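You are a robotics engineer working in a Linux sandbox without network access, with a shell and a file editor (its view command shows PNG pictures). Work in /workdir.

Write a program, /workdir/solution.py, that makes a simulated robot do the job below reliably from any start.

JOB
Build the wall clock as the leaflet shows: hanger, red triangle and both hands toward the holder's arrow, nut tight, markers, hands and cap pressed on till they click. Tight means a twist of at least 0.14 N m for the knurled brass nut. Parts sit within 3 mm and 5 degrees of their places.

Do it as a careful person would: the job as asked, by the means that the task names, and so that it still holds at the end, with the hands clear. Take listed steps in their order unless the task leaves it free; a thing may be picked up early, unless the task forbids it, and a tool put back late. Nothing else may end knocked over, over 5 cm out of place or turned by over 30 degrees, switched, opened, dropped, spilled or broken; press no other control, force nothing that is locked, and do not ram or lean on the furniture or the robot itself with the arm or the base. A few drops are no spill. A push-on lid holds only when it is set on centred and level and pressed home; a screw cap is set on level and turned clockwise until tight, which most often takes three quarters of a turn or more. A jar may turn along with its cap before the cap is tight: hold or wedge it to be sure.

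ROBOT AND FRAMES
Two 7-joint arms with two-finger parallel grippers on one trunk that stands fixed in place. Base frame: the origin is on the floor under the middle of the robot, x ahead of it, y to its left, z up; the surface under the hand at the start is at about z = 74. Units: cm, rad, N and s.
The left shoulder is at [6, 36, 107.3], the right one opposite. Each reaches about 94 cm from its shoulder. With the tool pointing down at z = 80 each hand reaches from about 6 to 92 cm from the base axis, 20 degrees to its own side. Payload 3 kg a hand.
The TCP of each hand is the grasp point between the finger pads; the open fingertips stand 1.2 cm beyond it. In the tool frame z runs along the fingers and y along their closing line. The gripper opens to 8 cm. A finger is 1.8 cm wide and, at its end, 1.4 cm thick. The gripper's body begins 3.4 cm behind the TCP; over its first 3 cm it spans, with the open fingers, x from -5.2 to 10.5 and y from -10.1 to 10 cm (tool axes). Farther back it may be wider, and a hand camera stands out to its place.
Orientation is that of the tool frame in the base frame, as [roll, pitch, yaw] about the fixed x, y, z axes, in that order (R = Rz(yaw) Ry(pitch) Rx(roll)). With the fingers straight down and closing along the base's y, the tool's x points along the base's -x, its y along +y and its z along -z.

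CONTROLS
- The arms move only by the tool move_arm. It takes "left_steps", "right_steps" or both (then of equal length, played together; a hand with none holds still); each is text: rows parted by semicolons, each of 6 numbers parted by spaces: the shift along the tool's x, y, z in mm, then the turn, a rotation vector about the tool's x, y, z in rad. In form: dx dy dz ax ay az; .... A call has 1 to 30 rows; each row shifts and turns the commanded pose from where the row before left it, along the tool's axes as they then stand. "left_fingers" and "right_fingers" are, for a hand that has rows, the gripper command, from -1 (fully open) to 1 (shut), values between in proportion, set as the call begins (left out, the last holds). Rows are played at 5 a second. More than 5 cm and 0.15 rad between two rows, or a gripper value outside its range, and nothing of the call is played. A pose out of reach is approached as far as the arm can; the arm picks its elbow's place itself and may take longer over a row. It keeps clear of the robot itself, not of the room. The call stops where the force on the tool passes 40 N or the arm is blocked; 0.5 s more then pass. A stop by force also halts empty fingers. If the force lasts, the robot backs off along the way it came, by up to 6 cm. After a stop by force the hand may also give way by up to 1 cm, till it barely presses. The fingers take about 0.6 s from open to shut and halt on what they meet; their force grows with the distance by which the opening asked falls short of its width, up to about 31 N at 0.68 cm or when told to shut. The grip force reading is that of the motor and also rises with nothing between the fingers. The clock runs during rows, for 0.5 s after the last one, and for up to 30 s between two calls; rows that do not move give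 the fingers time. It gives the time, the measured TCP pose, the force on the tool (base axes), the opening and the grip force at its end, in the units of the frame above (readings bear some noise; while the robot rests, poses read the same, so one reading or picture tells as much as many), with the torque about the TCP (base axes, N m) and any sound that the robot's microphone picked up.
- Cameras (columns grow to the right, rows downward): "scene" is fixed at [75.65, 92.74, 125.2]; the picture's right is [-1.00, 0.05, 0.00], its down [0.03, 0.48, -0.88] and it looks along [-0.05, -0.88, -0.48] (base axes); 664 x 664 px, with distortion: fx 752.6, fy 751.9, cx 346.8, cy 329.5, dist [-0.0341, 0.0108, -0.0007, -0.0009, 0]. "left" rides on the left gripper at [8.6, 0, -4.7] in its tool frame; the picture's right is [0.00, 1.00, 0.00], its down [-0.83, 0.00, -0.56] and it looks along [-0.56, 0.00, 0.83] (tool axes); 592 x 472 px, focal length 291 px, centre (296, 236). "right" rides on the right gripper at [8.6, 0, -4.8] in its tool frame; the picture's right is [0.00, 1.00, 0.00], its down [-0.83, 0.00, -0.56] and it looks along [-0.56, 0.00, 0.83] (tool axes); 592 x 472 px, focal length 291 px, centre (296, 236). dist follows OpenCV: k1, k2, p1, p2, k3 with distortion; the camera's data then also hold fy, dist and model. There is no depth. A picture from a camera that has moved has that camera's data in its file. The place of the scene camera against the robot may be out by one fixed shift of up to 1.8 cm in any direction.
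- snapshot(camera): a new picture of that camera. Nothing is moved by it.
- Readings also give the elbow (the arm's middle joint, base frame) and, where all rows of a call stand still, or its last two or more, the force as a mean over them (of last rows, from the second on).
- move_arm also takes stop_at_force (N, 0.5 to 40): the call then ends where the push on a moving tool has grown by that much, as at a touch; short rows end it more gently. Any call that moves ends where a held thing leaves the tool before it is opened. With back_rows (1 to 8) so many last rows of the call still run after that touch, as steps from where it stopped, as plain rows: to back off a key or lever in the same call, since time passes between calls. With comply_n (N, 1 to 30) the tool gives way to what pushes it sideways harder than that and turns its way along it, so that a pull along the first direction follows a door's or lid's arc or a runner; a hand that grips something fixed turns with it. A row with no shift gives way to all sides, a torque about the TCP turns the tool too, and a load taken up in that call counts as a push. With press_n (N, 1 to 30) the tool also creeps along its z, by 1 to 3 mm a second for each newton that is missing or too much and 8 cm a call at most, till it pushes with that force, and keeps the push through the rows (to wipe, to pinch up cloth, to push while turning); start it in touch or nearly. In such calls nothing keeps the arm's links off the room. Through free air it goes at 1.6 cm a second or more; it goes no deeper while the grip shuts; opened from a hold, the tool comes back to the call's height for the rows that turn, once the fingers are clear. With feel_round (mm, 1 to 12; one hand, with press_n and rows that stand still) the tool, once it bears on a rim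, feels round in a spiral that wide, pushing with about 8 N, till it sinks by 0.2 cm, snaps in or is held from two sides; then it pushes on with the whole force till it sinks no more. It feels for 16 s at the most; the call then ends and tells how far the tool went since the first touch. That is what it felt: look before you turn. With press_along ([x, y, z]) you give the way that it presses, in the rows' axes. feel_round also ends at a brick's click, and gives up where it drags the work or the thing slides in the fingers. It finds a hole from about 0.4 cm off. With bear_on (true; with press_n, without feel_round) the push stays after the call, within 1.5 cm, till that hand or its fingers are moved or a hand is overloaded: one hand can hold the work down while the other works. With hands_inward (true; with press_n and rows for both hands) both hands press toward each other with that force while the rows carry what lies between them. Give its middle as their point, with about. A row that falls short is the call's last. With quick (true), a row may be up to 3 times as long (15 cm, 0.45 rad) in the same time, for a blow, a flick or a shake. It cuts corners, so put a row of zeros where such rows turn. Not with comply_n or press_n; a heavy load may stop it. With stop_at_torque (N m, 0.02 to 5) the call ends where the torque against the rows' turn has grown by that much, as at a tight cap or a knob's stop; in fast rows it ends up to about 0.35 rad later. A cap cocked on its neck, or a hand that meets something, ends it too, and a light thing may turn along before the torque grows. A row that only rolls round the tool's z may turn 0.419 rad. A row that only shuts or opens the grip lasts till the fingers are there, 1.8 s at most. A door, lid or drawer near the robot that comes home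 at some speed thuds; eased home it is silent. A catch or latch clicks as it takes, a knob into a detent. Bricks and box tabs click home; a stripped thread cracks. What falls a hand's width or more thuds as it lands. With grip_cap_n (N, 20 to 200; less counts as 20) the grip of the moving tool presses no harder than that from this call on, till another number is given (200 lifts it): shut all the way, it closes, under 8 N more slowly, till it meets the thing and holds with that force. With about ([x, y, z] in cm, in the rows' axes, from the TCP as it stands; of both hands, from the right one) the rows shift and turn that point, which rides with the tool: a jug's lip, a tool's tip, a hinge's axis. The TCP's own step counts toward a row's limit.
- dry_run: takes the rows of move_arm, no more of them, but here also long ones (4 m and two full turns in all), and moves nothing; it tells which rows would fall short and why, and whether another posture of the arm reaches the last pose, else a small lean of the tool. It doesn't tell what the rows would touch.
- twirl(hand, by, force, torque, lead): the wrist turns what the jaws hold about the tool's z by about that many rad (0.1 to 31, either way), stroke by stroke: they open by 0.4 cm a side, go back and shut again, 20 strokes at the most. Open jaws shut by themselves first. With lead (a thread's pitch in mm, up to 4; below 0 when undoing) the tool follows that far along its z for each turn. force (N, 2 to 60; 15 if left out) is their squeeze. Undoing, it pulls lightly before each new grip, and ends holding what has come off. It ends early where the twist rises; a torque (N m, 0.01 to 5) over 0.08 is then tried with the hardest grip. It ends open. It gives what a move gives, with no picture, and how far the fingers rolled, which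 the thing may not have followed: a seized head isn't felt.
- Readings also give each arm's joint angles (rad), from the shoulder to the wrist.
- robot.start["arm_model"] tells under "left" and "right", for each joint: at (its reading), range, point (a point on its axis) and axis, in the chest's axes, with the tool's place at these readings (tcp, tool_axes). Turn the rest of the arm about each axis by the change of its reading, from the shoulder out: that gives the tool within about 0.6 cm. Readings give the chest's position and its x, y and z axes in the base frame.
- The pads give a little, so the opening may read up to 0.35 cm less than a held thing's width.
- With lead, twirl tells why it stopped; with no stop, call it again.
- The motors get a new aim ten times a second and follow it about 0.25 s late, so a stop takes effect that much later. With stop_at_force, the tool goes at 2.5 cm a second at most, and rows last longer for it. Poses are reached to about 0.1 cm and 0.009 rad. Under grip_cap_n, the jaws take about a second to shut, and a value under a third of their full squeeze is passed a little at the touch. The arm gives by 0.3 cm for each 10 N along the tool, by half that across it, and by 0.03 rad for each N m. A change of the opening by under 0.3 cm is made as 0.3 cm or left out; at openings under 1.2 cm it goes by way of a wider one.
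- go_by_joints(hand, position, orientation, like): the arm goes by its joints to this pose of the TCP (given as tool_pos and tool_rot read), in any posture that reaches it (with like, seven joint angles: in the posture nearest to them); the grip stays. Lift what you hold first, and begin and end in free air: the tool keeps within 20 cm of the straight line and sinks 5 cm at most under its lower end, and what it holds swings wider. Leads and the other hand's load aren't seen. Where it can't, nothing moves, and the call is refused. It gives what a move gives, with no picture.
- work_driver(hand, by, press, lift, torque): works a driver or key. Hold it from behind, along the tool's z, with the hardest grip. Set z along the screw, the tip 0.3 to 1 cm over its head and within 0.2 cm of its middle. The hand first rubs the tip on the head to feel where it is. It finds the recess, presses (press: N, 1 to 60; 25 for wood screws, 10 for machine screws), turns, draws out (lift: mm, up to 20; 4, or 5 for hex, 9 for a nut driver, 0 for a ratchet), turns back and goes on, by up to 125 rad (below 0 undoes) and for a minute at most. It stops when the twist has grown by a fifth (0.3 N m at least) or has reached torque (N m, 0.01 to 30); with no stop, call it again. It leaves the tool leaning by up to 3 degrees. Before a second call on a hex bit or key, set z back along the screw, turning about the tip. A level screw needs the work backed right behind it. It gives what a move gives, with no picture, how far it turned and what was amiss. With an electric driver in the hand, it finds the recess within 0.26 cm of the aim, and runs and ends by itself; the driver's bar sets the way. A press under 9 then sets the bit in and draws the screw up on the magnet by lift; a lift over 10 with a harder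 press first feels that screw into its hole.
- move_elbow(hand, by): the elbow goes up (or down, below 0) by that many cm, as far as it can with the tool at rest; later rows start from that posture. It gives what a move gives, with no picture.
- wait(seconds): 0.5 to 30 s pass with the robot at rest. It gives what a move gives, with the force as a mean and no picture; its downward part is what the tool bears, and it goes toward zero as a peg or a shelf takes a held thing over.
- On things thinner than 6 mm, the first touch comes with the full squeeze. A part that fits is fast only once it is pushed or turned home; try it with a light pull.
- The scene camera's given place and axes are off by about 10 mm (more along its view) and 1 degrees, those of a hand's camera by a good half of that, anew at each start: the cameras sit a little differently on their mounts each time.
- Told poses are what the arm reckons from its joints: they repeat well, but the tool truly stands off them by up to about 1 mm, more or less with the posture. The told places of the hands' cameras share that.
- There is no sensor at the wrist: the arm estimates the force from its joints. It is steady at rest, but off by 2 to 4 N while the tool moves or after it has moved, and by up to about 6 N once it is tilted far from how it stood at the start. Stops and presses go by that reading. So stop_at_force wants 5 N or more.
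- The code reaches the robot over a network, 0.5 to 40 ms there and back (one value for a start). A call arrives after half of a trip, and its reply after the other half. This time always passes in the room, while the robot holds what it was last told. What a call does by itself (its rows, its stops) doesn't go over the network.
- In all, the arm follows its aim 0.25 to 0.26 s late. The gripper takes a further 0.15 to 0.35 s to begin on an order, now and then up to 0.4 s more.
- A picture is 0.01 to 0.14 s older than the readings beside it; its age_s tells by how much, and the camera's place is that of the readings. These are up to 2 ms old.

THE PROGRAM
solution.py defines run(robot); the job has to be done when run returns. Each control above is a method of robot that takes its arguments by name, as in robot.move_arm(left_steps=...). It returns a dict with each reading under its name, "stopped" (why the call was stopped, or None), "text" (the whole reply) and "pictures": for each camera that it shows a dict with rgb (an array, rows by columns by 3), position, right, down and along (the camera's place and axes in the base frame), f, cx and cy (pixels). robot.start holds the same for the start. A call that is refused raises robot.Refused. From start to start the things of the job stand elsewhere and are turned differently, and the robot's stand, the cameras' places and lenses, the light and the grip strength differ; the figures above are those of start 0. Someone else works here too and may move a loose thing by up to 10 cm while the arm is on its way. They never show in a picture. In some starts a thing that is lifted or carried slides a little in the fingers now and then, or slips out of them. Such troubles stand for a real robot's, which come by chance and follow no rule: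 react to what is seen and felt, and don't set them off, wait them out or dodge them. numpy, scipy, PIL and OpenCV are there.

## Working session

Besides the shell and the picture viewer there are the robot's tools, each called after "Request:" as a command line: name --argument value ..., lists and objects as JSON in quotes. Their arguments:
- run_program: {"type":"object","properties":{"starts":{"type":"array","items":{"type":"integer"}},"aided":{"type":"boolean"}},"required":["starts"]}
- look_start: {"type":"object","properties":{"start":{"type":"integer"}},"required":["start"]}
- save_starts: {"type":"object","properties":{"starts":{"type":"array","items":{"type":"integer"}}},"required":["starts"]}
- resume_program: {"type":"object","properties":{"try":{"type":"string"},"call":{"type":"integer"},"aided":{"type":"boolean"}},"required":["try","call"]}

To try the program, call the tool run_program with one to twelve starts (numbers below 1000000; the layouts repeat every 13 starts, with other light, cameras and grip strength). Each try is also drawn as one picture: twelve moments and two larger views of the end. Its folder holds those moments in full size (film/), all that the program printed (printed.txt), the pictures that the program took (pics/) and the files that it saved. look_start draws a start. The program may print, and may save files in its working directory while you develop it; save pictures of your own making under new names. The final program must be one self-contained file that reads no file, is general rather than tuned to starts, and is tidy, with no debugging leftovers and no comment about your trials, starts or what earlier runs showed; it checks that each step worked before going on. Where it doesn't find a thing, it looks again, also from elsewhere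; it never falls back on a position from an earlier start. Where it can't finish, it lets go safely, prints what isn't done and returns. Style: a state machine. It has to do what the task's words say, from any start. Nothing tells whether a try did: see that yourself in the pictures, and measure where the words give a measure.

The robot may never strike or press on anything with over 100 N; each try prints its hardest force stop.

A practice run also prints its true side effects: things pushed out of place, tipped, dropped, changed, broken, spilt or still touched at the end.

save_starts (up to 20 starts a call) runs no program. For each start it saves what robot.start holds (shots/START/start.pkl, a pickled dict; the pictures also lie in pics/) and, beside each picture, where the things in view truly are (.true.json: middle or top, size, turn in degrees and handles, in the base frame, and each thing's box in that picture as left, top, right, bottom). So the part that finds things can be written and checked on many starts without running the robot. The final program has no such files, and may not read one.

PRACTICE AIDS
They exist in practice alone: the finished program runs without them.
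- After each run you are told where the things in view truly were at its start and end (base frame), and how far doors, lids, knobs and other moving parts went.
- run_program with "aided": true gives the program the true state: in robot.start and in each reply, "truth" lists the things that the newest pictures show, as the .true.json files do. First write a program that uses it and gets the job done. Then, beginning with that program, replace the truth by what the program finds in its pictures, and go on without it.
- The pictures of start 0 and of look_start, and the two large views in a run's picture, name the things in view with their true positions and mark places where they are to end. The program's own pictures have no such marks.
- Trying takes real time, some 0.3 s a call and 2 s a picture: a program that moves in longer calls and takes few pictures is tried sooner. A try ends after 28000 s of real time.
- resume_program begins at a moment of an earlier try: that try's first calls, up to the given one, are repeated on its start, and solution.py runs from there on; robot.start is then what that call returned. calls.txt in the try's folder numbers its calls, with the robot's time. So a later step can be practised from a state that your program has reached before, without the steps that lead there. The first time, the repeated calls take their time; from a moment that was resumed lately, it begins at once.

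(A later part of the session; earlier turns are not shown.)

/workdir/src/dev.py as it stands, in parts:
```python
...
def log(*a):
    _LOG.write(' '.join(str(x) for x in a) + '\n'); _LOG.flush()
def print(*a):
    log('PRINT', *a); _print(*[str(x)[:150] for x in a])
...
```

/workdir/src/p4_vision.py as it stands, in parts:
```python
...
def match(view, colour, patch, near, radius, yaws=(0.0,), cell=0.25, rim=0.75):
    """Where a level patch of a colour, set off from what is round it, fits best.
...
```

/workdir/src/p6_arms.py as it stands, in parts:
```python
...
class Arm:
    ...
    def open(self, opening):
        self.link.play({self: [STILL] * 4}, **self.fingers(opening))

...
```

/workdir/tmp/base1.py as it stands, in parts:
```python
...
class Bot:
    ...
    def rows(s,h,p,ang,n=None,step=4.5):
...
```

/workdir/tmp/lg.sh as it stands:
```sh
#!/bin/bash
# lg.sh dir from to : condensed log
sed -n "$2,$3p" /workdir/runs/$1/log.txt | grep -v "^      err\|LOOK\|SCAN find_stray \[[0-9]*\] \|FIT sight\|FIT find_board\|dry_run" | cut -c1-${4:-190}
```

```bash
cd /workdir; tmp/lg.sh 037_start20 500 580 170; grep -n "tz" runs/037_start20/log.txt | awk -F: '$1>616 && $1<850' | grep -v "op 3\.[12]" | awk '{print $2,$4,$(NF>14?14:NF)}' >/dev/null; sed -n 616,850p runs/037_start20/log.txt | grep "grip_cap_n=20 \|STOP\|grip_cap_n=200" | cut -c1-150
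```

```text
   #266 r 7 [ 85.88 -17.84   2.25] F [-1.5  0.7  1.8] tz 0.05 op 3.46 0.1 stop_at_force=12
   #267 r 8 [ 85.89 -17.83   2.25] F [-1.4  1.5  1.3] tz -0.03 op 2.01 22.1 grip_cap_n=200 right=1.0
   #268 r 4 [ 85.9  -17.88   4.29] F [ 0.7  1.2 -0.5] tz 0.05 op 2.01 21.8
STATE carry_part nut call 268 t 434.8
   #270 r 26 [73.   14.79 11.04] F [-1.7  0.1  1.7] tz 0.0 op 2.01 21.7
   MOVED knurled brass nut [73.0, 14.8, 84.0] -69.0 0
   MEAS [93] [ 72.97  14.79   9.65   0.05   0.11 -67.86] d [ 0.01 -0.08  0.    0.    0.    0.  ] 0.85 T dial [73.0, 14.8, 77.8] -91.0 0
   #272 r 4 [73.01 14.78  9.64] F [-0.9  0.6  1.5] tz 0.12 op 2.01 21.7
   MOVED knurled brass nut [73.0, 14.8, 82.6] -69.0 0
   MEAS [94] [ 72.99  14.8    8.25   0.05   0.11 -67.86] d [0.   0.02 0.   0.   0.   0.  ] 0.81 T dial [73.0, 14.8, 77.8] -91.0 0
   #274 r 3 [73.   14.79  9.33] F [-1.3  1.1  2.7] tz 0.03 op 2.01 21.1
STATE fit_part nut call 274 t 443.3
   #275 r 27 [73.   14.88  6.37] F [-0.7  2.1  3.4] tz 0.06 op 1.98 21.9 stop_at_force=6
   #276 r 4 [72.96 14.8   6.28] F [-0.3  0.5  1.9] tz 0.05 op 3.08 0.1 right=0.22
   #277 r 5 [73.02 14.73 11.89] F [-1.5  1.1  1.2] tz -0.19 op 3.08 0.0
STATE check_part nut call 277 t 452.5
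   MOVED knurled brass nut [73.0, 14.9, 79.3] -73.0 0
   SCAN find_on_seat [95] [73.04 14.88  4.93  0.    0.   -0.41] 0.55 T nut [73.0, 14.9, 79.3] -73.0 0
   FIT find_on_seat [95] [73.03 14.9   4.96 -1.14 -1.31 -0.41] d [-0.01  0.02  0.03 -1.14 -1.31  0.  ] 0.72 T nut [73.0, 14.9, 79.3] -73.0 0
STATE run_down_nut running the nut down call 278 t 452.5
   #279 r 26 [ 59.23 -66.05  23.8 ] F [-1.   0.5 -1.1] tz -0.08 op 3.08 0.2
   #280 l 18 [72.88 14.82 10.83] F [0.8 0.1 1.2] tz -0.07 op 3.21 0.0 left=0.2
   #282 l 10 [72.93 14.71  6.01] F [ 0.5  0.  -0.4] tz 0.06 op 3.21 0.1 stop_at_force=12
   #283 l 8 [72.93 14.72  6.  ] F [0.2 0.6 0.1] tz 0.06 op 2.04 22.0 grip_cap_n=20 left=1.0
   #284 l 17 [73.01 14.9   6.  ] F [ 0.2  4.5 -0.1] tz -0.04 op 1.98 22.4
   #285 l 4 [73.02 14.91  5.99] F [-0.3 -0.3  0.2] tz -0.09 op 3.18 0.1 left=0.2
   #286 l 13 [72.96 14.67  6.  ] F [ 0.6 -0.5  1.8] tz -0.01 op 3.18 0.1
   #287 l 2 [72.93 14.78  5.9 ] F [ 0.3 -0.6 -0.3] tz 0.04 op 3.18 0.1 stop_at_force=12
   #288 l 8 [72.93 14.78  5.89] F [ 0.4 -0.5 -0.1] tz 0.02 op 2.11 21.8 grip_cap_n=20 left=1.0
   #289 l 17 [72.98 14.92  5.87] F [1.2 2.  1.1] tz -0.12 op 2.11 22.3
   #290 l 4 [72.91 14.76  5.96] F [ 0.8 -0.8 -0.1] tz 0.01 op 3.21 0.1 left=0.2
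   #291 l 13 [72.9  14.77  5.94] F [ 0.6 -0.5  0.9] tz -0.13 op 3.21 0.0
   #292 l 2 [72.91 14.78  5.95] F [ 0.4 -0.5  0.1] tz -0.18 op 3.21 0.0 stop_at_force=12
   #293 l 8 [72.91 14.79  5.95] F [ 0.3 -0.1  0. ] tz -0.16 op 1.98 22.0 grip_cap_n=20 left=1.0
   #294 l 17 [73.03 14.91  5.87] F [1.7 2.7 0.6] tz 0.05 op 1.98 22.7
   #295 l 4 [72.97 14.74  5.95] F [0.9 0.  0. ] tz 0.0 op 3.18 0.1 left=0.2
   #296 l 13 [72.98 14.77  5.93] F [ 0.9 -0.8  0.5] tz -0.11 op 3.18 0.1
   #297 l 2 [72.96 14.71  5.94] F [ 0.9 -0.7  0.8] tz -0.12 op 3.18 0.1 stop_at_force=12
   #298 l 8 [72.95 14.71  5.94] F [ 0.7 -1.   0.4] tz -0.09 op 2.11 22.3 grip_cap_n=20 left=1.0
   #299 l 17 [73.01 14.9   5.95] F [2.7 1.8 0.3] tz -0.13 op 2.11 21.7
   #300 l 4 [72.93 14.73  5.96] F [-0.1 -0.5  0.1] tz -0.05 op 3.21 0.1 left=0.2
   #301 l 13 [72.98 14.72  5.93] F [ 0.8 -0.2  0.9] tz -0.14 op 3.21 0.0
   #302 l 2 [72.89 14.76  5.9 ] F [1.4 0.3 0.7] tz -0.09 op 3.21 0.1 stop_at_force=12
   #303 l 8 [72.91 14.76  6.03] F [ 1.3 -0.3  3.2] tz -0.12 op 1.98 22.0 grip_cap_n=20 left=1.0
   #304 l 17 [73.06 14.92  6.  ] F [4.5 0.7 0.1] tz -0.06 op 1.98 22.1
   #305 l 4 [73.08 14.94  5.99] F [ 1.2 -0.2 -0.1] tz -0.04 op 3.18 0.1 left=0.2
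   #306 l 13 [72.87 14.71  5.89] F [ 0.5 -1.3  1.1] tz -0.07 op 3.18 0.0
   #307 l 2 [72.94 14.81  6.02] F [ 0.  -0.4  0.8] tz 0.05 op 3.18 0.1 stop_at_force=12
   #308 l 8 [72.94 14.82  6.01] F [0.1 0.2 0.5] tz 0.04 op 2.11 22.0 grip_cap_n=20 left=1.0
   #309 l 17 [73.02 14.9   5.94] F [1.5 2.6 1.2] tz -0.04 op 2.11 22.6
   #310 l 4 [72.99 14.81  6.03] F [0.8 0.4 0.9] tz -0.07 op 3.21 0.0 left=0.2
   #311 l 13 [72.98 14.86  6.  ] F [ 1.4 -0.6  0.7] tz -0.06 op 3.21 0.1
   #312 l 2 [72.91 14.72  6.01] F [ 0.8 -0.8  0.7] tz -0.09 op 3.21 0.0 stop_at_force=12
   #313 l 8 [72.9  14.75  5.9 ] F [-0.3 -1.   0.8] tz -0.1 op 1.98 22.1 grip_cap_n=20 left=1.0
   #314 l 17 [73.   14.91  5.92] F [1.6 3.7 0.2] tz -0.11 op 1.98 21.8
   #315 l 4 [72.95 14.71  5.93] F [ 1.3  0.  -0.2] tz -0.06 op 3.18 0.0 left=0.2
   #316 l 5 [72.92 14.72 10.97] F [ 0.4 -0.5 -0.1] tz -0.1 op 3.18 0.1
STATE check_dial aligning the dial call 316 t 549.9
   #317 l 6 [73.19 14.81 16.4 ] F [0.3 0.1 0.5] tz -0.07 op 3.18 0.0
   FIT check_dial [97] [72.87 14.83  4.33 -0.04 -0.06  4.08] d [-0.08  0.08  0.01 -0.05  0.04  4.82] 0.96 T spacer [72.9, 14.9, 77.1] -69.0 0
   #341 l 8 [72.89 14.72  5.93] F [ 1.6 -0.6  0.1] tz 0.0 op 2.11 21.9 grip_cap_n=20 left=1.0
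   #343 l 8 [73.01 14.95  5.97] F [1.9 4.5 0.6] tz -0.03 op 2.11 22.3 grip_cap_n=200 left=1.0
   #356 l 8 [72.9  14.76  5.94] F [ 3.5 -1.6  0.1] tz 0.09 op 2.08 21.8 grip_cap_n=20 left=1.0
   #358 l 8 [72.82 14.8   5.93] F [-2.6  1.3  3. ] tz 0.0 op 2.07 22.1 grip_cap_n=200 left=1.0
   #371 l 8 [72.88 14.77  5.87] F [3.9 0.1 1.4] tz -0.07 op 2.1 22.3 grip_cap_n=20 left=1.0
   #372 l 21 [72.85 14.72  5.91] F [-0.4 -0.4  0. ] tz 0.08 op 1.96 21.5 stop_at_torque=0.2 STOP stopped in row 4 (left hand): the torque grew by the 
   #373 l 8 [72.85 14.72  5.91] F [-3.  -1.   1.5] tz 0.07 op 1.96 21.9 grip_cap_n=200 left=1.0
   #386 l 8 [72.92 14.81  5.92] F [0.2 0.3 2.9] tz -0.07 op 2.08 22.2 grip_cap_n=20 left=1.0
   #387 l 21 [72.81 14.93  5.91] F [ 1.2 -0.3  0.9] tz 0.08 op 1.97 22.1 stop_at_torque=0.2 STOP stopped in row 8 (left hand): the torque grew by the 
   #388 l 8 [72.81 14.94  5.91] F [0.7 0.3 1. ] tz 0.1 op 1.96 22.1 grip_cap_n=200 left=1.0
   #401 l 8 [72.91 14.74  5.95] F [3.3 0.4 0.7] tz 0.06 op 2.08 22.6 grip_cap_n=20 left=1.0
   #402 l 21 [72.84 14.79  5.94] F [ 0.3 -0.5  1.4] tz 0.19 op 1.97 22.4 stop_at_torque=0.2 STOP stopped in row 3 (left hand): the torque grew by the 
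   #403 l 8 [72.84 14.79  5.94] F [-0.9 -0.1  2.3] tz 0.22 op 1.97 22.3 grip_cap_n=200 left=1.0
   #416 l 8 [72.91 14.71  5.95] F [ 2.9 -0.3  0.4] tz -0.08 op 2.08 21.8 grip_cap_n=20 left=1.0
   #417 l 21 [72.83 14.77  5.94] F [0.4 0.7 0.1] tz 0.11 op 1.96 21.6 stop_at_torque=0.2 STOP stopped in row 3 (left hand): the torque grew by the amo
   #418 l 8 [72.83 14.77  5.94] F [2.  0.3 0.1] tz 0.06 op 1.96 21.9 grip_cap_n=200 left=1.0
   #431 l 8 [72.93 14.84  5.93] F [1.3 0.7 2.6] tz -0.07 op 2.08 21.9 grip_cap_n=20 left=1.0
   #432 l 21 [72.79 14.74  5.91] F [-0.8  0.3  3.4] tz -0.05 op 1.96 22.2 stop_at_torque=0.2 STOP stopped in row 3 (left hand): the torque grew by the
   #433 l 8 [72.82 14.76  5.91] F [-0.7 -0.2  2.3] tz -0.06 op 1.95 21.8 grip_cap_n=200 left=1.0
   #446 l 8 [72.87 14.75  5.96] F [2.8 1.6 0.9] tz 0.09 op 2.08 22.2 grip_cap_n=20 left=1.0
   #447 l 21 [72.37 14.98  5.93] F [-3.8  1.2  4. ] tz 0.09 op 2.04 21.8 stop_at_torque=0.2 STOP stopped in row 8 (left hand): the torque grew by the 
   #448 l 8 [72.37 14.98  5.93] F [-2.6  1.4  3. ] tz 0.14 op 2.04 22.2 grip_cap_n=200 left=1.0
   #456 l 3 [72.18 16.66  5.9 ] F [-2.3  4.2  1.3] tz -0.1 op 0.0 17.1 STOP stopped in row 3 (left hand): the force on the tool passed its limit at 43
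   #464 l 8 [73.02 14.89  6.02] F [ 1.7 -0.7  1. ] tz -0.02 op 2.08 21.6 grip_cap_n=20 left=1.0
   #465 l 21 [72.98 14.94  5.99] F [-1.3 -0.2  1.3] tz -0.13 op 1.96 21.7 stop_at_torque=0.2 STOP stopped in row 3 (left hand): the torque grew by the
   #466 l 8 [72.99 14.93  5.99] F [-0.3  0.   0.8] tz -0.1 op 1.95 22.7 grip_cap_n=200 left=1.0
   #479 l 8 [72.98 14.88  5.93] F [-1.5  1.1  1.6] tz -0.05 op 2.07 22.3 grip_cap_n=20 left=1.0
   #480 l 21 [72.97 14.93  5.9 ] F [0.8 0.1 0.7] tz 0.09 op 1.97 22.2 stop_at_torque=0.2 STOP stopped in row 5 (left hand): the torque grew by the amo
   #481 l 8 [72.97 14.93  5.91] F [-0.7  0.4  2. ] tz 0.16 op 1.96 22.3 grip_cap_n=200 left=1.0
   #494 l 8 [72.97 14.82  5.96] F [3.5 0.5 0.4] tz 0.07 op 2.07 22.1 grip_cap_n=20 left=1.0
   #495 l 21 [72.91 14.88  5.93] F [0.7 0.  0.8] tz 0.21 op 1.96 22.4 stop_at_torque=0.2 STOP stopped in row 5 (left hand): the torque grew by the amo
   #496 l 8 [72.91 14.88  5.93] F [-0.6  0.1  2.8] tz 0.14 op 1.96 22.4 grip_cap_n=200 left=1.0
   #509 l 8 [72.99 14.83  5.95] F [0.2 0.6 0.9] tz -0.13 op 2.06 22.3 grip_cap_n=20 left=1.0
   #510 l 21 [72.98 14.82  5.94] F [0.8 0.6 0.9] tz -0.08 op 2.09 22.3 stop_at_torque=0.2 STOP stopped in row 2 (left hand): the torque grew by the am
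   #511 l 8 [72.98 14.83  5.94] F [0.  0.  0.9] tz -0.14 op 2.08 22.2 grip_cap_n=200 left=1.0
   #524 l 8 [73.03 14.83  5.94] F [ 0.2 -0.1  0. ] tz 0.05 op 2.06 22.3 grip_cap_n=20 left=1.0
   #525 l 21 [72.92 14.91  5.93] F [0.7 0.1 0.1] tz 0.09 op 2.04 21.9 stop_at_torque=0.2 STOP stopped in row 5 (left hand): the torque grew by the amo
   #526 l 8 [72.91 14.91  5.93] F [0.2 0.2 0.5] tz 0.08 op 2.04 21.7 grip_cap_n=200 left=1.0
   #539 l 8 [72.97 14.82  5.95] F [2.5 1.  0.1] tz -0.17 op 2.05 22.5 grip_cap_n=20 left=1.0
   #540 l 21 [72.95 14.76  5.94] F [ 0.3 -0.2  3.9] tz 0.13 op 2.08 21.7 stop_at_torque=0.2 STOP stopped in row 2 (left hand): the torque grew by the 
   #541 l 8 [72.93 14.76  5.94] F [ 1.6 -0.5  1.4] tz 0.03 op 2.08 21.6 grip_cap_n=200 left=1.0
```

```bash
cd /workdir; sed -n 616,850p runs/037_start20/log.txt | grep "#" | sed 's/STOP.*/STOP/' | awk '{ $2=""; print }' | cut -c1-110 | sed -n '17,62p;100,122p;190,215p'
```

```text
#355  2 [72.8 14.76 5.92] F [ 0.3 -0.4 1.7] tz 0.1 op 3.2 0.1 stop_at_force=12
#356  8 [72.9 14.76 5.94] F [ 3.5 -1.6 0.1] tz 0.09 op 2.08 21.8 grip_cap_n=20 left=1.0
#357  21 [72.82 14.8 5.93] F [0.4 0.1 0.7] tz 0.05 op 2.07 22.0 stop_at_torque=0.2
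#358  8 [72.82 14.8 5.93] F [-2.6 1.3 3. ] tz 0.0 op 2.07 22.1 grip_cap_n=200 left=1.0
#359  3 [72.77 14.8 5.93] F [-0.1 1.6 0.8] tz 0.07 op 2.09 22.1
#360  3 [72.75 14.83 5.91] F [-0.6 0. 0.3] tz -0.1 op 2.07 21.7
#361  3 [72.75 14.82 5.91] F [-0.2 1.1 -0.2] tz -0.04 op 2.02 21.8
#362  3 [72.75 14.84 5.92] F [-3.4 2.8 0.3] tz -0.1 op 1.95 21.7
#363  3 [72.77 14.91 5.95] F [-2.4 3.2 1. ] tz 0.08 op 1.97 21.6
#364  3 [72.81 14.95 5.94] F [-1.5 4.3 1.2] tz 0.14 op 2.04 22.2
#365  3 [72.86 15.01 5.95] F [-0.8 4.6 0.3] tz 0.09 op 2.07 22.5
#366  3 [72.81 15.03 5.95] F [-0.8 5. 1.5] tz 0.08 op 2.08 22.2
#367  3 [72.82 15. 5.95] F [-2.1 4.1 2.4] tz -0.05 op 2.06 22.0
#368  4 [72.82 15.02 5.95] F [-0.2 -0.3 1.8] tz -0.08 op 3.15 0.1 left=0.2
#369  14 [72.82 14.83 5.98] F [0.1 0.4 0.3] tz 0.07 op 3.15 0.1
#370  2 [72.78 14.76 5.86] F [0.2 1.2 0.1] tz -0.03 op 3.15 0.0 stop_at_force=12
#371  8 [72.88 14.77 5.87] F [3.9 0.1 1.4] tz -0.07 op 2.1 22.3 grip_cap_n=20 left=1.0
#372  21 [72.85 14.72 5.91] F [-0.4 -0.4 0. ] tz 0.08 op 1.96 21.5 stop_at_torque=0.2 STOP
#373  8 [72.85 14.72 5.91] F [-3. -1. 1.5] tz 0.07 op 1.96 21.9 grip_cap_n=200 left=1.0
#374  3 [72.91 14.83 5.91] F [0. 2.8 1.2] tz 0.11 op 2.02 21.5
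#375  3 [72.86 14.81 5.91] F [-0.4 -0.5 -0.1] tz 0.1 op 2.07 21.5
#376  3 [72.88 14.86 5.91] F [1.8 3. 0.4] tz 0.07 op 2.09 22.1
#377  3 [72.87 14.88 5.91] F [-2.3 3.4 1.2] tz 0.11 op 2.07 21.8
#378  3 [72.85 14.9 5.92] F [-1.8 2.8 0.5] tz 0.15 op 2.04 22.2
#379  3 [72.85 14.85 5.92] F [-0.4 3.4 0.5] tz 0.05 op 1.95 21.8
#380  3 [72.84 14.93 5.92] F [-3. 4.7 1.4] tz 0.17 op 1.97 21.8
#381  3 [72.88 14.95 5.92] F [-1.6 3.7 0.6] tz 0.07 op 2.04 22.5
#382  3 [72.94 14.97 5.93] F [-2.4 5.6 1.3] tz -0.02 op 2.08 21.8
#383  4 [72.94 14.97 5.93] F [-0.4 0.5 0.8] tz -0.1 op 3.18 0.1 left=0.2
#384  6 [72.87 14.76 5.92] F [0.3 1.2 0.6] tz 0.0 op 3.18 0.1
#385  2 [72.89 14.8 5.92] F [0.4 0.6 0. ] tz -0.11 op 3.18 0.0 stop_at_force=12
#386  8 [72.92 14.81 5.92] F [0.2 0.3 2.9] tz -0.07 op 2.08 22.2 grip_cap_n=20 left=1.0
#387  21 [72.81 14.93 5.91] F [ 1.2 -0.3 0.9] tz 0.08 op 1.97 22.1 stop_at_torque=0.2 STOP
#388  8 [72.81 14.94 5.91] F [0.7 0.3 1. ] tz 0.1 op 1.96 22.1 grip_cap_n=200 left=1.0
#389  3 [72.8 14.97 5.91] F [-2.8 2.6 1. ] tz 0.06 op 2.04 21.9
#390  3 [72.83 15.01 5.91] F [-0.6 1.9 0.9] tz -0.19 op 2.07 21.9
#391  3 [72.84 15.03 5.91] F [-0.5 2.8 0.2] tz -0.02 op 2.08 21.8
#392  3 [72.87 15.05 5.92] F [0.8 3.4 1.5] tz -0.09 op 2.06 22.3
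#393  3 [72.87 14.99 5.92] F [ 1.5 2.6 -0.3] tz -0.19 op 1.99 21.6
#394  3 [72.87 15.02 5.92] F [1.3 3.8 0.3] tz -0.01 op 1.95 22.4
#395  3 [72.9 15.12 5.92] F [2.6 3.5 0.5] tz 0.17 op 1.98 21.9
#396  3 [72.92 15.12 5.93] F [1.5 4.9 0.7] tz 0.12 op 2.05 22.0
#397  3 [72.95 15.11 5.93] F [ 3.4 4.1 -0.7] tz 0.1 op 2.08 21.6
#398  4 [72.95 15.11 5.95] F [ 0.4 -0.3 -0.1] tz -0.03 op 3.18 0.1 left=0.2
#399  8 [72.78 14.92 5.94] F [ 1.4 1.2 -0.2] tz 0.07 op 3.18 0.0
#400  2 [72.87 14.74 5.95] F [ 1. -0.3 0.9] tz 0.05 op 3.18 0.0 stop_at_force=12
#438  3 [72.77 14.9 5.9 ] F [-0.9 4.5 1.7] tz -0.07 op 2.04 22.1
#439  3 [72.74 14.88 5.9 ] F [0.1 4.3 1. ] tz -0.15 op 1.96 22.1
#440  3 [72.79 14.91 5.93] F [-1.4 4.4 2. ] tz 0.13 op 1.97 21.8
#441  3 [72.83 14.94 5.93] F [0.3 5.7 0.7] tz 0.06 op 2.04 21.9
#442  3 [72.84 14.98 5.9 ] F [-0.5 5.4 1.5] tz 0.12 op 2.08 22.2
#443  4 [72.84 14.99 5.9 ] F [0.3 0.2 0.8] tz -0.01 op 3.18 0.0 left=0.2
#444  6 [72.87 14.79 5.94] F [0.3 0.3 1.3] tz 0.07 op 3.18 0.0
#445  2 [72.79 14.7 5.95] F [1.1 0.2 0.3] tz 0.03 op 3.18 0.0 stop_at_force=12
#446  8 [72.87 14.75 5.96] F [2.8 1.6 0.9] tz 0.09 op 2.08 22.2 grip_cap_n=20 left=1.0
#447  21 [72.37 14.98 5.93] F [-3.8 1.2 4. ] tz 0.09 op 2.04 21.8 stop_at_torque=0.2 STOP
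#448  8 [72.37 14.98 5.93] F [-2.6 1.4 3. ] tz 0.14 op 2.04 22.2 grip_cap_n=200 left=1.0
#449  3 [72.28 15.08 5.93] F [-6.1 3.5 4.2] tz 0.17 op 2.05 21.9
#450  3 [72.2 15.26 5.93] F [-8.9 6.4 5. ] tz 0.05 op 1.96 21.8
#451  3 [72.13 15.42 5.91] F [-11.8 10.4 5.5] tz 0.06 op 1.9 22.3
#452  3 [72.12 15.58 5.93] F [-14.2 12.5 6.8] tz 0.11 op 1.88 22.4
#453  3 [72.1 15.78 5.93] F [-15. 16.7 7.1] tz -0.02 op 1.71 22.1
#454  3 [72.14 15.98 5.93] F [-15.1 19.7 7.3] tz 0.06 op 1.53 22.5
#455  3 [72.21 16.15 5.91] F [-15.5 22.4 8.2] tz 0.04 op 1.41 22.0
#456  3 [72.18 16.66 5.9 ] F [-2.3 4.2 1.3] tz -0.1 op 0.0 17.1 STOP
#457  3 [72.29 16.7 5.88] F [-0.6 3.9 1. ] tz -0.01 op 0.0 17.6
#458  4 [72.28 16.54 5.86] F [0.9 1. 0.9] tz -0.07 op 3.2 0.1 left=0.2
#459  5 [72.23 16.54 10.9 ] F [ 0.8 -1.2 0.1] tz 0.05 op 3.2 0.1
#460  7 [72.27 16.42 18.41] F [0.3 0.2 0.7] tz -0.15 op 3.2 0.0
#529  3 [72.91 14.95 5.92] F [0.4 3.1 1.9] tz 0.04 op 2.07 21.9
#530  3 [72.92 14.96 5.92] F [-1.3 3.2 0.8] tz 0.02 op 2.02 22.4
#531  3 [72.89 14.95 5.92] F [-3.1 1.4 1.1] tz 0.06 op 1.95 22.2
#532  3 [72.9 15. 5.91] F [-1.5 4.2 1.6] tz 0.15 op 1.98 21.9
#533  3 [73. 15.01 5.91] F [1. 2.9 0.6] tz 0.11 op 2.04 21.8
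#534  3 [72.94 15.02 5.89] F [2.1 4.2 0.3] tz 0.12 op 2.08 21.6
#535  3 [72.98 15.02 5.9 ] F [0.8 3.9 0.6] tz 0.03 op 2.08 22.0
#536  4 [72.92 14.92 5.92] F [1. 0.7 0.8] tz -0.05 op 3.18 0.0 left=0.2
#537  7 [72.96 14.9 5.94] F [0.2 0.7 0.2] tz -0.12 op 3.18 0.0
#538  2 [72.93 14.81 5.95] F [1. 0.5 0.7] tz -0.17 op 3.18 0.2 stop_at_force=12
#539  8 [72.97 14.82 5.95] F [2.5 1. 0.1] tz -0.17 op 2.05 22.5 grip_cap_n=20 left=1.0
#540  21 [72.95 14.76 5.94] F [ 0.3 -0.2 3.9] tz 0.13 op 2.08 21.7 stop_at_torque=0.2 STOP
#541  8 [72.93 14.76 5.94] F [ 1.6 -0.5 1.4] tz 0.03 op 2.08 21.6 grip_cap_n=200 left=1.0
#542  3 [72.93 14.8 5.93] F [-2.2 -1.9 1.1] tz -0.12 op 2.08 22.1
#543  3 [72.9 14.8 5.93] F [1. 0.2 1.3] tz -0.08 op 2.06 22.0
#544  3 [72.96 14.82 5.94] F [-1.7 1. 2.7] tz -0.08 op 2.0 22.4
#545  3 [72.94 14.85 5.94] F [2.4 0.5 0. ] tz 0.02 op 1.95 21.9
#546  3 [72.87 14.86 5.92] F [-3.9 2.4 1.8] tz 0.22 op 1.98 21.9
#547  3 [72.88 14.9 5.91] F [-1.1 2.7 1.8] tz 0.14 op 2.05 22.4
#548  4 [72.87 14.9 5.91] F [1.5 0.5 1.3] tz 0.04 op 3.25 0.0 left=0.2
#549  5 [72.99 14.85 10.95] F [1.8 1.1 0.9] tz -0.01 op 3.25 0.0
```

```bash
cd /workdir; for r in 037_start13 037_start15 037_start23 037_start24; do a=$(grep -n "STATE tighten_nut" runs/$r/log.txt | head -1 | cut -d: -f1); b=$(grep -n "STATE find_part gold" runs/$r/log.txt | head -1| cut -d: -f1); echo $r; sed -n "$a,${b}p" runs/$r/log.txt | grep "#" | sed 's/STOP.*/STOP/' | sed 's/.*tz /tz /' | awk '{printf "%s/%s%s ", $2,$4,($NF=="STOP"?"S":"")} END {print ""}'; done
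```

```text
037_start13
-0.09/3.17 -0.07/3.17 0.15/3.17 0.21/2.12 -0.07/2.12 -0.14/2.07 -0.02/2.07 -0.05/2.07 -0.02/2.07 0.0/2.07 -0.04/2.07 -0.06/2.07 0.0/2.07 0.09/2.07 0.07/2.07 0.03/3.17 -0.07/3.17 -0.18/3.17 -0.22/2.07 -0.05/2.07S -0.08/2.07 -0.08/2.07 -0.02/2.07 0.09/2.07 -0.18/2.07 -0.09/2.07 -0.06/2.07 0.07/2.07 0.02/2.07 0.06/2.07 0.07/3.15 -0.04/3.15 -0.1/3.15 -0.12/2.07 0.04/1.96S 0.06/1.93 0.09/1.93 0.19/1.93 0.12/1.93 0.27/1.93 0.32/1.93 0.24/1.93 0.41/1.96 0.2/2.02 -0.03/3.22 -0.07/3.22 
037_start15
0.14/3.2 -0.13/3.2 -0.01/2.09 0.02/2.09 0.07/2.07 0.04/2.07 0.15/2.07 0.19/2.07 -0.03/2.07 -0.11/2.07 0.0/2.07 0.05/2.07 -0.03/2.07 0.19/2.07 -0.02/3.15 0.11/3.15 0.03/3.15 0.06/2.09 -0.04/1.96S 0.03/1.91 0.22/1.91 0.38/1.93 0.22/1.93 0.32/1.93 0.34/1.93 0.34/1.96 0.53/2.0 0.12/3.22 -0.01/3.22 
037_start23
-0.04/3.19 0.06/3.19 0.09/2.11 0.02/2.11 -0.01/2.09 0.01/2.09 -0.06/2.09 0.1/2.09 0.01/2.09 0.1/2.09 0.0/2.09 -0.04/2.09 0.04/2.09 -0.08/2.09 0.05/3.17 -0.03/3.17 0.12/3.17 0.1/2.09 0.14/2.09 0.13/2.04 -0.01/2.06 -0.08/2.04 0.06/1.99 -0.1/1.94 0.27/1.92 0.23/1.92 0.24/1.94 0.33/1.94 0.36/1.97 -0.05/3.17 -0.04/3.17 -0.03/3.17 0.03/1.97 0.11/2.02S 0.07/1.97 0.32/2.04 0.11/3.24 -0.15/3.24 
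037_start24
0.2/3.18 0.27/3.18 0.17/2.0 0.09/2.0 0.01/1.96 0.06/1.96 0.3/1.96 0.28/1.96 0.14/1.96 0.31/1.96 0.26/1.96 0.03/1.96 0.07/1.96 -0.01/1.96 0.0/3.18 0.29/3.18 0.12/3.18 0.09/1.96 0.1/1.96S 0.2/1.92 0.16/1.92 0.06/1.96 0.26/1.96 0.34/1.96 0.21/1.96 0.22/2.04 0.16/3.22 0.03/3.22 
```

```bash
cd /workdir; cat > tmp/n1.py <<'E'
import sys,glob,re,numpy as np
for d in sorted(glob.glob('runs/0[23]*/log.txt')):
    L=open(d).read().split('\n'); on=False; rows=[]
    for l in L:
        if l.startswith('STATE'): on=l.startswith('STATE tighten_nut')
        m=re.match(r'\s+#(\d+) l (\d+) \[(.*?)\] F \[(.*?)\] tz (\S+) op (\S+) (\S+)',l)
        if on and m: rows.append([int(m[2]),*map(float,m[3].split()),*map(float,m[4].split()),float(m[5]),float(m[6]),float(m[7])])
    if not rows: continue
    R=np.array(rows); W=R[(R[:,0]==3)&(R[:,8]<2.4)&(R[:,8]>1.5)]
    if len(W)==0: continue
    free=R[R[:,8]>2.9]
    print(d.split('/')[1],'n',len(W),'z %.2f'%W[:,3].mean(),'g %.1f'%W[:,9].mean(),'free %.2f'%free[:,7].mean(),'|',' '.join('%.2f/%.2f'%(a,b) for a,b in W[-7:,7:9]))
E
python tmp/n1.py; sed -n 1,153p src/p3*.py | grep -n -i "nut" 
```

```text
027_start14 n 15 z 79.94 g 42.0 free 0.04 | 0.03/2.07 0.16/1.95 0.19/1.95 0.23/1.95 0.13/1.95 0.22/1.99 0.19/2.03
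027_start15 n 17 z 79.93 g 36.9 free 0.06 | 0.10/2.00 0.03/1.93 0.15/1.93 0.25/1.93 0.39/1.96 0.47/1.96 0.52/2.02
027_start17 n 35 z 79.89 g 30.9 free -0.05 | 0.06/2.05 -0.01/2.08 0.01/2.05 -0.11/2.00 0.00/1.95 0.24/1.98 0.10/2.03
027_start21 n 15 z 79.93 g 29.9 free 0.10 | 0.13/1.96 0.24/1.94 0.26/1.94 0.39/1.94 0.29/1.94 0.51/1.96 0.39/2.02
030_start17 n 16 z 5.99 g 30.9 free -0.07 | 0.06/1.95 0.16/1.95 0.17/1.95 0.17/1.95 0.26/1.95 0.17/2.00 0.20/2.05
031_start14 n 29 z 5.90 g 41.2 free 0.04 | 0.23/1.91 0.33/1.91 0.11/1.91 0.03/1.95 0.15/1.95 0.39/1.95 0.33/1.99
031_start16 n 29 z 5.96 g 25.7 free -0.05 | -0.16/2.04 -0.06/1.95 0.18/1.95 0.09/2.01 0.09/2.06 0.26/2.01 0.11/2.06
031_start19 n 22 z 5.96 g 22.0 free 0.05 | 0.01/1.95 0.03/1.95 0.10/1.95 0.23/1.95 0.20/1.95 0.25/1.98 0.20/2.05
031_start21 n 15 z 5.88 g 30.0 free 0.09 | 0.00/1.96 0.09/1.94 0.27/1.94 0.23/1.94 0.32/1.94 0.39/1.94 0.41/2.00
033_start14 n 26 z 5.98 g 42.4 free 0.10 | 0.29/1.91 0.37/1.91 0.37/1.91 0.34/1.91 0.33/1.95 0.62/1.95 0.56/2.03
033_start15 n 17 z 5.93 g 37.9 free 0.03 | -0.01/1.91 0.32/1.93 0.28/1.93 0.26/1.93 0.45/1.93 0.45/1.96 0.33/2.02
033_start16 n 50 z 5.93 g 25.1 free -0.02 | 0.12/2.04 0.02/2.07 -0.02/2.05 -0.11/1.99 -0.02/1.95 0.28/1.97 0.23/2.04
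033_start18 n 28 z 5.97 g 39.7 free -0.13 | 0.19/2.05 0.04/2.05 -0.24/2.05 -0.23/2.00 -0.18/1.94 0.10/1.94 0.38/2.00
033_start19 n 11 z 5.98 g 22.1 free 0.10 | 0.12/2.08 0.10/2.08 0.12/2.08 0.03/2.08 0.03/2.08 0.29/1.95 0.24/2.05
035_start13 n 18 z 5.88 g 33.0 free -0.05 | -0.06/1.96 0.16/1.96 0.15/1.96 0.12/1.96 0.19/1.96 0.29/1.98 0.13/2.02
037_start13 n 26 z 5.91 g 33.0 free -0.04 | 0.19/1.93 0.12/1.93 0.27/1.93 0.32/1.93 0.24/1.93 0.41/1.96 0.20/2.02
037_start15 n 16 z 5.89 g 38.3 free 0.03 | 0.22/1.91 0.38/1.93 0.22/1.93 0.32/1.93 0.34/1.93 0.34/1.96 0.53/2.00
037_start20 n 120 z 5.93 g 22.0 free -0.02 | 0.03/2.08 -0.12/2.08 -0.08/2.06 -0.08/2.00 0.02/1.95 0.22/1.98 0.14/2.05
037_start23 n 19 z 5.93 g 40.9 free 0.00 | -0.10/1.94 0.27/1.92 0.23/1.92 0.24/1.94 0.33/1.94 0.36/1.97 0.32/2.04
037_start24 n 15 z 5.90 g 26.1 free 0.15 | -0.01/1.96 0.16/1.92 0.06/1.96 0.26/1.96 0.34/1.96 0.21/1.96 0.22/2.04
142:NUT = Part("nut", "brass", 1.1, 0.8, Shape().tube(1.11, 0.8, 0.435),
147:MINUTE = clock_hand("minute hand", "white", 0.171, (0.35, 0.27), 6.38, (1, -2.75, 0), 6.25, 0.9)
151:SMALL_PARTS = (SPACER, WASHER, NUT, GOLD, WHITE, HOUR, MINUTE, CAP)
```

```bash
cd /workdir; cat > tmp/k1.py <<'E'
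import sys,glob,re,collections
T=collections.defaultdict(list)
for d in sorted(glob.glob('runs/*/log.txt')):
    if d.split('/')[1][:3]<sys.argv[1]: continue
    cur=None
    for l in open(d):
        if l.startswith('STATE'):
            if cur: T[cur].append(n)
            m=re.match(r'STATE fit_part (.*) call',l); cur=m[1] if m else None; n=0
        elif cur and ('stop_at_force=6' in l or 'feel_round' in l): n+=1
for k,v in T.items(): print(k,len(v),sorted(collections.Counter(v).items()))
E
python tmp/k1.py 030; sed -n 95,153p src/p3*.py; sed -n 1,178p src/p5*.py
```

```text
movement 22 [(1, 14), (2, 4), (3, 1), (7, 2), (10, 1)]
washer 18 [(1, 18)]
nut 17 [(1, 17)]
gold marker 64 [(1, 52), (2, 8), (3, 2), (4, 2)]
white marker 135 [(0, 3), (1, 106), (2, 7), (3, 3), (4, 2), (5, 1), (8, 13)]
hour hand 12 [(1, 11), (2, 1)]
minute hand 16 [(1, 11), (2, 5)]
cap 11 [(1, 9), (2, 2)]
red spacer 18 [(2, 18)]
    def entry(self):
        """The height over its seat at which it meets what takes it."""
        if self.body:
            return POCKET_WALL - POCKET_FLOOR
        return self.pin or POCKET_FLOOR + SHAFT_TIP - self.seat

    @property
    def extent(self):
        return max(self.radius, self.blade)

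    @property
    def hull(self):
        """Points on it, of which one is the lowest however it lies."""
        return np.vstack([self.shape.points, circle(self.radius), -self.pin * UP])

    @property
    def skin(self):
        """Points that show its colour from all sides."""
        if self.body:
            return circle(0.75 * self.body, MOVEMENT_TOP, 8)
        spine = [(share * self.blade, 0, 0.12) for share in (0.35, 0.5, 0.65, 0.8) if self.blade]
        return np.vstack([circle(0.68 * self.radius, 0.6 * self.height, 8), *spine])


def marker(name, colour, radius, columns, holes, propped):
    shape = Shape(lid=radius).stud([(radius, 0), (radius, 0.8), (radius - 0.2, 1.0)], creases=True) \
        .wall(PIN_RADIUS, -0.55, -0.05, 4).ring(0.12, -0.72, (-90, -30), count=8)
    return Part(name, colour, radius, 1.0, shape, seat=4.36, bite=0.68, sink=(0.1, 0.4), tray=BLOCK,
                slots=[(-10.5 + 4.2 * k, y, 0) for k in columns for y in (-2.2, 2.2)],
                rests=(0.0, *propped, ON_SIDE, FLIPPED), holes=holes, pin=PIN)


def clock_hand(name, colour, bore, widths, length, slot, seat, on_at):
    corners = [(1.0, -widths[0]), (length - 0.78, -widths[1]), (length, 0), (length - 0.78, widths[1]), (1.0, widths[0])]
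    shape = Shape().tube(0.7, 0.8, bore)
    for start, end, count in zip(corners, corners[1:], (14, 4, 4, 14)):
        shape.line(start, end, 0.15, BRIM, count).line(start, end, 0.08, FOOT, count)
    return Part(name, colour, 0.7, 0.8, shape, seat, bite=0.6, sink=(0.0, on_at), tray=BOARD, slots=[slot],
                rests=(0.0, ON_SIDE, FLIPPED), blade=length, clicks=True)


MOVEMENT = Part("movement", "black", 0.395, SHAFT_BRASS, with_shaft(with_hanger(with_case(Shape()))),
                seat=POCKET_FLOOR, bite=0.95, sink=(-0.15, 0.35), rests=(0.0, 0.2, 0.45), body=2.8, blade=5.3)
SPACER = Part("red spacer", "red", 1.4, 0.4, Shape().tube(1.4, 0.4, 0.45),
              seat=2.9, bite=0.65, sink=(0.35, 1.0), tray=BOARD, slots=BOARD.bars[:1])
WASHER = Part("washer", "steel", 1.05, 0.16, Shape().ring(1.05, 0.16).ring(0.455, 0.16),
              seat=4.3, bite=0.5, sink=(0.42, 0.55), tray=BOARD, slots=BOARD.bars[1:])
NUT = Part("nut", "brass", 1.1, 0.8, Shape().tube(1.11, 0.8, 0.435),
           seat=4.46, bite=0.6, sink=(0.3, 0.56), tray=BOARD, slots=[(3, 2.75, 0)], rests=(0.0, ON_SIDE), resting=0.4)
GOLD = marker("gold marker", "brass", 0.95, (0, 1), GOLD_HOLES, propped=[0.72])
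WHITE = marker("white marker", "white", 0.65, (2, 3, 4, 5), WHITE_HOLES, propped=[0.96, 2.36])
HOUR = clock_hand("hour hand", "orange", 0.273, (0.455, 0.38), 4.38, (-10, -2.75, 0), 5.4, 0.45)
MINUTE = clock_hand("minute hand", "white", 0.171, (0.35, 0.27), 6.38, (1, -2.75, 0), 6.25, 0.9)
CAP = Part("cap", "black", 0.65, 1.1, Shape().stud([(0.65, 0), (0.65, 0.8), (0.5, 0.99), (0.2, 1.09)]),
           seat=7.1, bite=0.85, sink=(0.0, 0.3), tray=BOARD, slots=[(9, 2.75, 0)],
           rests=(0.0, ON_SIDE, 2.25, 2.7, FLIPPED), clicks=True)
SMALL_PARTS = (SPACER, WASHER, NUT, GOLD, WHITE, HOUR, MINUTE, CAP)


# ----------------------------------------------------------------------------- finding things

HALF_TURN = np.radians(np.arange(-90, 90, 3))
ROUGH = (8, 5, 3, 2)                                      # edge reaches from a coarse match on


def find_board(view, face, near, radius, heights=(0.0,)):
    """A wooden board with its top at the height of near; its yaw is known up to half a turn."""
    pose, score = max((match(view, "wood", face, near[:3] + height * UP, radius, HALF_TURN)
                       for height in heights), key=lambda found: found[1])
    pose, support = fit([view], Shape(WARM).polygon(face, 0, count=20), pose,
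                        (1, 1, 0.05 + np.ptp(heights), 0, 0, 0.1), (5, 3, 2))
    return pose if score > 0.7 and support > 0.6 else None


def find_holder(view, near, radius):
    """The holder, with its x along the arrow, in the view of a camera not yet calibrated."""
    pose = find_board(view, HOLDER_FACE, near, radius, heights=(-2, -1, 0, 1, 2))
    if pose is None:
        return None
    for candidate in (pose, pose + [0, 0, 0, 0, 0, np.pi]):
        if view.share(on(candidate, ARROW), "red") > 0.3:
            return level(candidate, wrap(candidate[5]))
    return None


def find_dial(view, near, radius):
    """The dial without markers, its face at about the height of near."""
    pose, score = match(view, "blue", circle(DIAL_RADIUS), near, radius, rim=1.0)
    if score < 0.3:
        return None
    pose = snap(view, Shape().ring(DIAL_RADIUS, 0, count=90), pose, 2.0)
    rings = np.vstack([HOLES[k] + circle(0.75) for k in GOLD_HOLES])
    triangle = np.array([(4.7, 0.5, 0), (4.7, -0.5, 0), (4.7, 0, 0), (5.2, 0, 0), (5.7, 0, 0)])
    poses = [level(pose, yaw) for yaw in np.radians(np.arange(-180, 180, 1.5))]
    pose = max(poses, key=lambda p: view.share(on(p, rings), "wood") + view.share(on(p, triangle), "red"))
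    pose, support = fit([view], dial_shape(bare=True), pose, (1, 1, 1, 0.01, 0.01, 0.1), (2.5, 2, 1.5, 1.5))
    return pose if support > 0.5 and view.share(on(pose, triangle), "red") > 0.2 else None


def find_movement(view, near, radius):
    """Roughly where the movement stands on its foot, at the height of near."""
    pose, score = match(view, "black", MOVEMENT_FACE, near[:3] + 1.6 * UP, radius, HALF_TURN[15:45], 0.15, 0.9)
    pose = snap(view, CASE, moved(pose, up=-1.6), 1.2)
    pose, support = fit([view], CASE, pose, (1, 1, 0.3, 0, 0, 0.3), ROUGH)
    return pose if score > 0.5 and support > 0.5 else None


def face_hanger(views, pose):
    """Turns the movement's pose by quarter turns till its x points at the hanger."""
    poses = [pose + [0, 0, 0, 0, 0, k * np.pi / 2] for k in range(4)]
    evidence = []
    for candidate in poses:
        seen = []
        for view in views:
            _, pixels, normals = visible_outline(view, HANGER, candidate)
            steps = np.arange(-3, 3.1, 0.5)[None, :, None] * normals[:, None]
            if len(pixels):
                profile = view.sample(pixels[:, None] + steps, cv2.GaussianBlur(view.rgb, (0, 0), 1.0))
                seen.extend(np.linalg.norm(profile[:, 3:] - profile[:, :-3], axis=2).max(1))
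        evidence.append(np.percentile(seen, 40) if seen else 0.0)
    runner_up, best = np.argsort(evidence)[-2:]
    return poses[best] if evidence[best] > 1.6 * evidence[runner_up] else None


def find_stock(view, tray, near, radius):
    """A tray's pose, and by kind the poses of the parts that wait in their places on it."""
    pose = find_board(view, rectangle(*tray.size), near, radius)
    if pose is None:
        return None
    ways = []
    for way in (pose, pose + [0, 0, 0, 0, 0, np.pi]):
        found = {part: [scan([view], part, [level(place, way[5])], 0.4) for place in on(way, part.slots)]
                 for part in SMALL_PARTS if part.tray is tray}
        ways.append((way, {part: [p for p, score in own if score > 0.25] for part, own in found.items()}))
    return max(ways, key=lambda way: sum(map(len, way[1].values())))


def resting_poses(part, place, fine=False):
    """The ways in which a part can lie on level ground, with its middle over a place."""
    spins = np.arange(0, TURN, 0.07 if fine else 0.2)
    poses = [level(place)] if part.pin else []            # with its pin in a hole
    for tilt in part.rests:
        if np.sin(tilt) < 0.1:
            turns = [(spin, 0) for spin in spins] if part.blade else [(0, 0)]
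        elif part.body:
            turns = [(way, spin) for way in np.arange(0, TURN, np.pi / 4) for spin in np.arange(24) * TURN / 24]
        else:
            turns = [(way, spin * np.pi / 2) for way in np.arange(0, TURN, np.pi / (24 if fine else 12))
                     for spin in ((1, -1) if part.blade else (0,))]
        for way, spin in turns:
            axes = rotation(0, 0, way) @ rotation(0, tilt, 0) @ rotation(0, 0, spin)
            middle = axes[:, 2] * min(part.height, MOVEMENT_TOP) / 2
            poses.append(thing_pose(place[:3] - [middle[0], middle[1], (part.hull @ axes[2]).min()], axes))
    return poses


def swivelled(part, pose, hinge):
    """The poses to which a part may slide between pads that close along a hinge."""
    pinch = on(pose, (part.height - part.bite / 2) * UP)
    tips = [rotation(*angle * hinge) for angle in np.linspace(-0.36, 0.36, 13 if part.body else 7)]
    return [thing_pose(pinch + tip @ (pose[:3] - pinch), tip @ thing_axes(pose) @ rotation(0, 0, turn))
            for tip in tips for turn in np.linspace(-0.6, 0.6, 31)]


def measure(views, part, pose):
    """Measures a part that may have slid.  It tilts only if the edges ask for it; one view can't tell its height."""
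    best, support = fit(views, part.shape, pose, (0.08, 0.08, 0, 0, 0, 0.05 * bool(part.blade)), (3, 2, 1.5))
    margin = 0.1 if gap(best, pose) < 0.15 else 0.0
    starts = [pose, snap(views[0], part.shape, pose, 0.7)]
    if part.blade:
        starts.append(scan(views, part, swivelled(part, pose, hand_axes(*views[0].hand[3:])[:, 1]), 0.5)[0])
    spread = (0.3, 0.3, 0.3 * (len(views) > 1), 0.15, 0.15, 0.15 * bool(part.blade))
    for start in starts:
        other, share = fit(views, part.shape, start, spread, ROUGH)
        if share > support + margin:
            best, support, margin = other, share, 0.0
    return best, support


def find_on_seat(views, part, seat, anyhow=False):
    """A part's pose on its seat; with anyhow also where it has stuck on its way there, or turned far."""
    heights = np.arange(0, part.entry + 0.1, 0.15) if anyhow else part.resting + np.array([0, 0.15, 0.3])
    turns = [0] if not part.blade else np.arange(-31, 32) * 0.1 if anyhow else np.arange(-12, 13) * 0.04
    pose, score = scan(views, part, [seat + [0, 0, height, 0, 0, turn] for height in heights for turn in turns], 0.1)
    pose, support = fit(views, part.shape, pose, (0.05, 0.05, 0.15, 0.05, 0.05, 0.1 * bool(part.blade)))
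    return pose if score > 0.2 and support > 0.45 else None


def finger_edges(opening):
    """Points and tangents, in the tool frame, on the edges of the dark finger pads."""
    share = np.linspace(0, 1, 6)[:, None]
    points, tangents = [], []
    for side in (1, -1):
        for start, end in np.array(PAD_EDGES) + [0, opening / 2, 0]:
            points.append((start + share * (end - start)) * [1, side, 1])
            tangents.append(np.tile((end - start) * [side, 1, side], (len(share), 1)))
    return np.vstack(points), np.vstack(tangents)


def calibrate(views, holder, mount):
    """Finds a camera's mount error, and the holder's pose, from the holder's and the pads' edges.

    Returns both, and the share of those edges that they explain.
    """
    numbers, offset = np.r_[mount, holder], np.mean([view.offset for view in views], 0)
    for view in views:
        view.offset = offset
    for holder_reach, pad_reach in ((3, 0), (1.6, 0), (0.8, 0), (0.3, 0), (0.2, 10), (0.2, 5), (0.15, 3), (0.15, 2)):
        sightings, expected = [], 0
        for view in views:
            view.set_mount(numbers)
            points, pixels, normals = visible_outline(view, HOLDER, numbers[6:])
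            reach = max(2.0, holder_reach * view.scale(numbers[6:]))
            if len(points):
                edge, found = view.edges(pixels, normals, reach, WARM)
                sightings.append((view, True, points[found], edge[found], normals[found], reach))
                expected += len(points)
            if pad_reach:
                points, tangents = finger_edges(view.opening)
                points, ahead = view.from_tool(points), view.from_tool(points + tangents)
                pixels, normals = view.across(points, ahead - points)
                edge, found = view.edges(pixels, normals, pad_reach, DARK)
                sightings.append((view, False, points[found], edge[found], normals[found], pad_reach))
                expected += len(points)

        def misses(trial):
            parts = []
            for view, of_holder, points, edge, normals, reach in sightings:
                view.set_mount(trial)
                off = ((view.project(on(trial[6:], points) if of_holder else points) - edge) * normals).sum(1)
                parts.append(softened(off * (0.5 if of_holder else 1.0), max(0.3, reach / 7)))
            return np.concatenate(parts)

        numbers = least_squares(misses, numbers, x_scale=[1, 1, 1, 0.03, 0.03, 0.03] * 2, ftol=1e-5).x
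    return numbers[:6], numbers[6:], np.count_nonzero(np.abs(misses(numbers)) < 0.45) / expected
```

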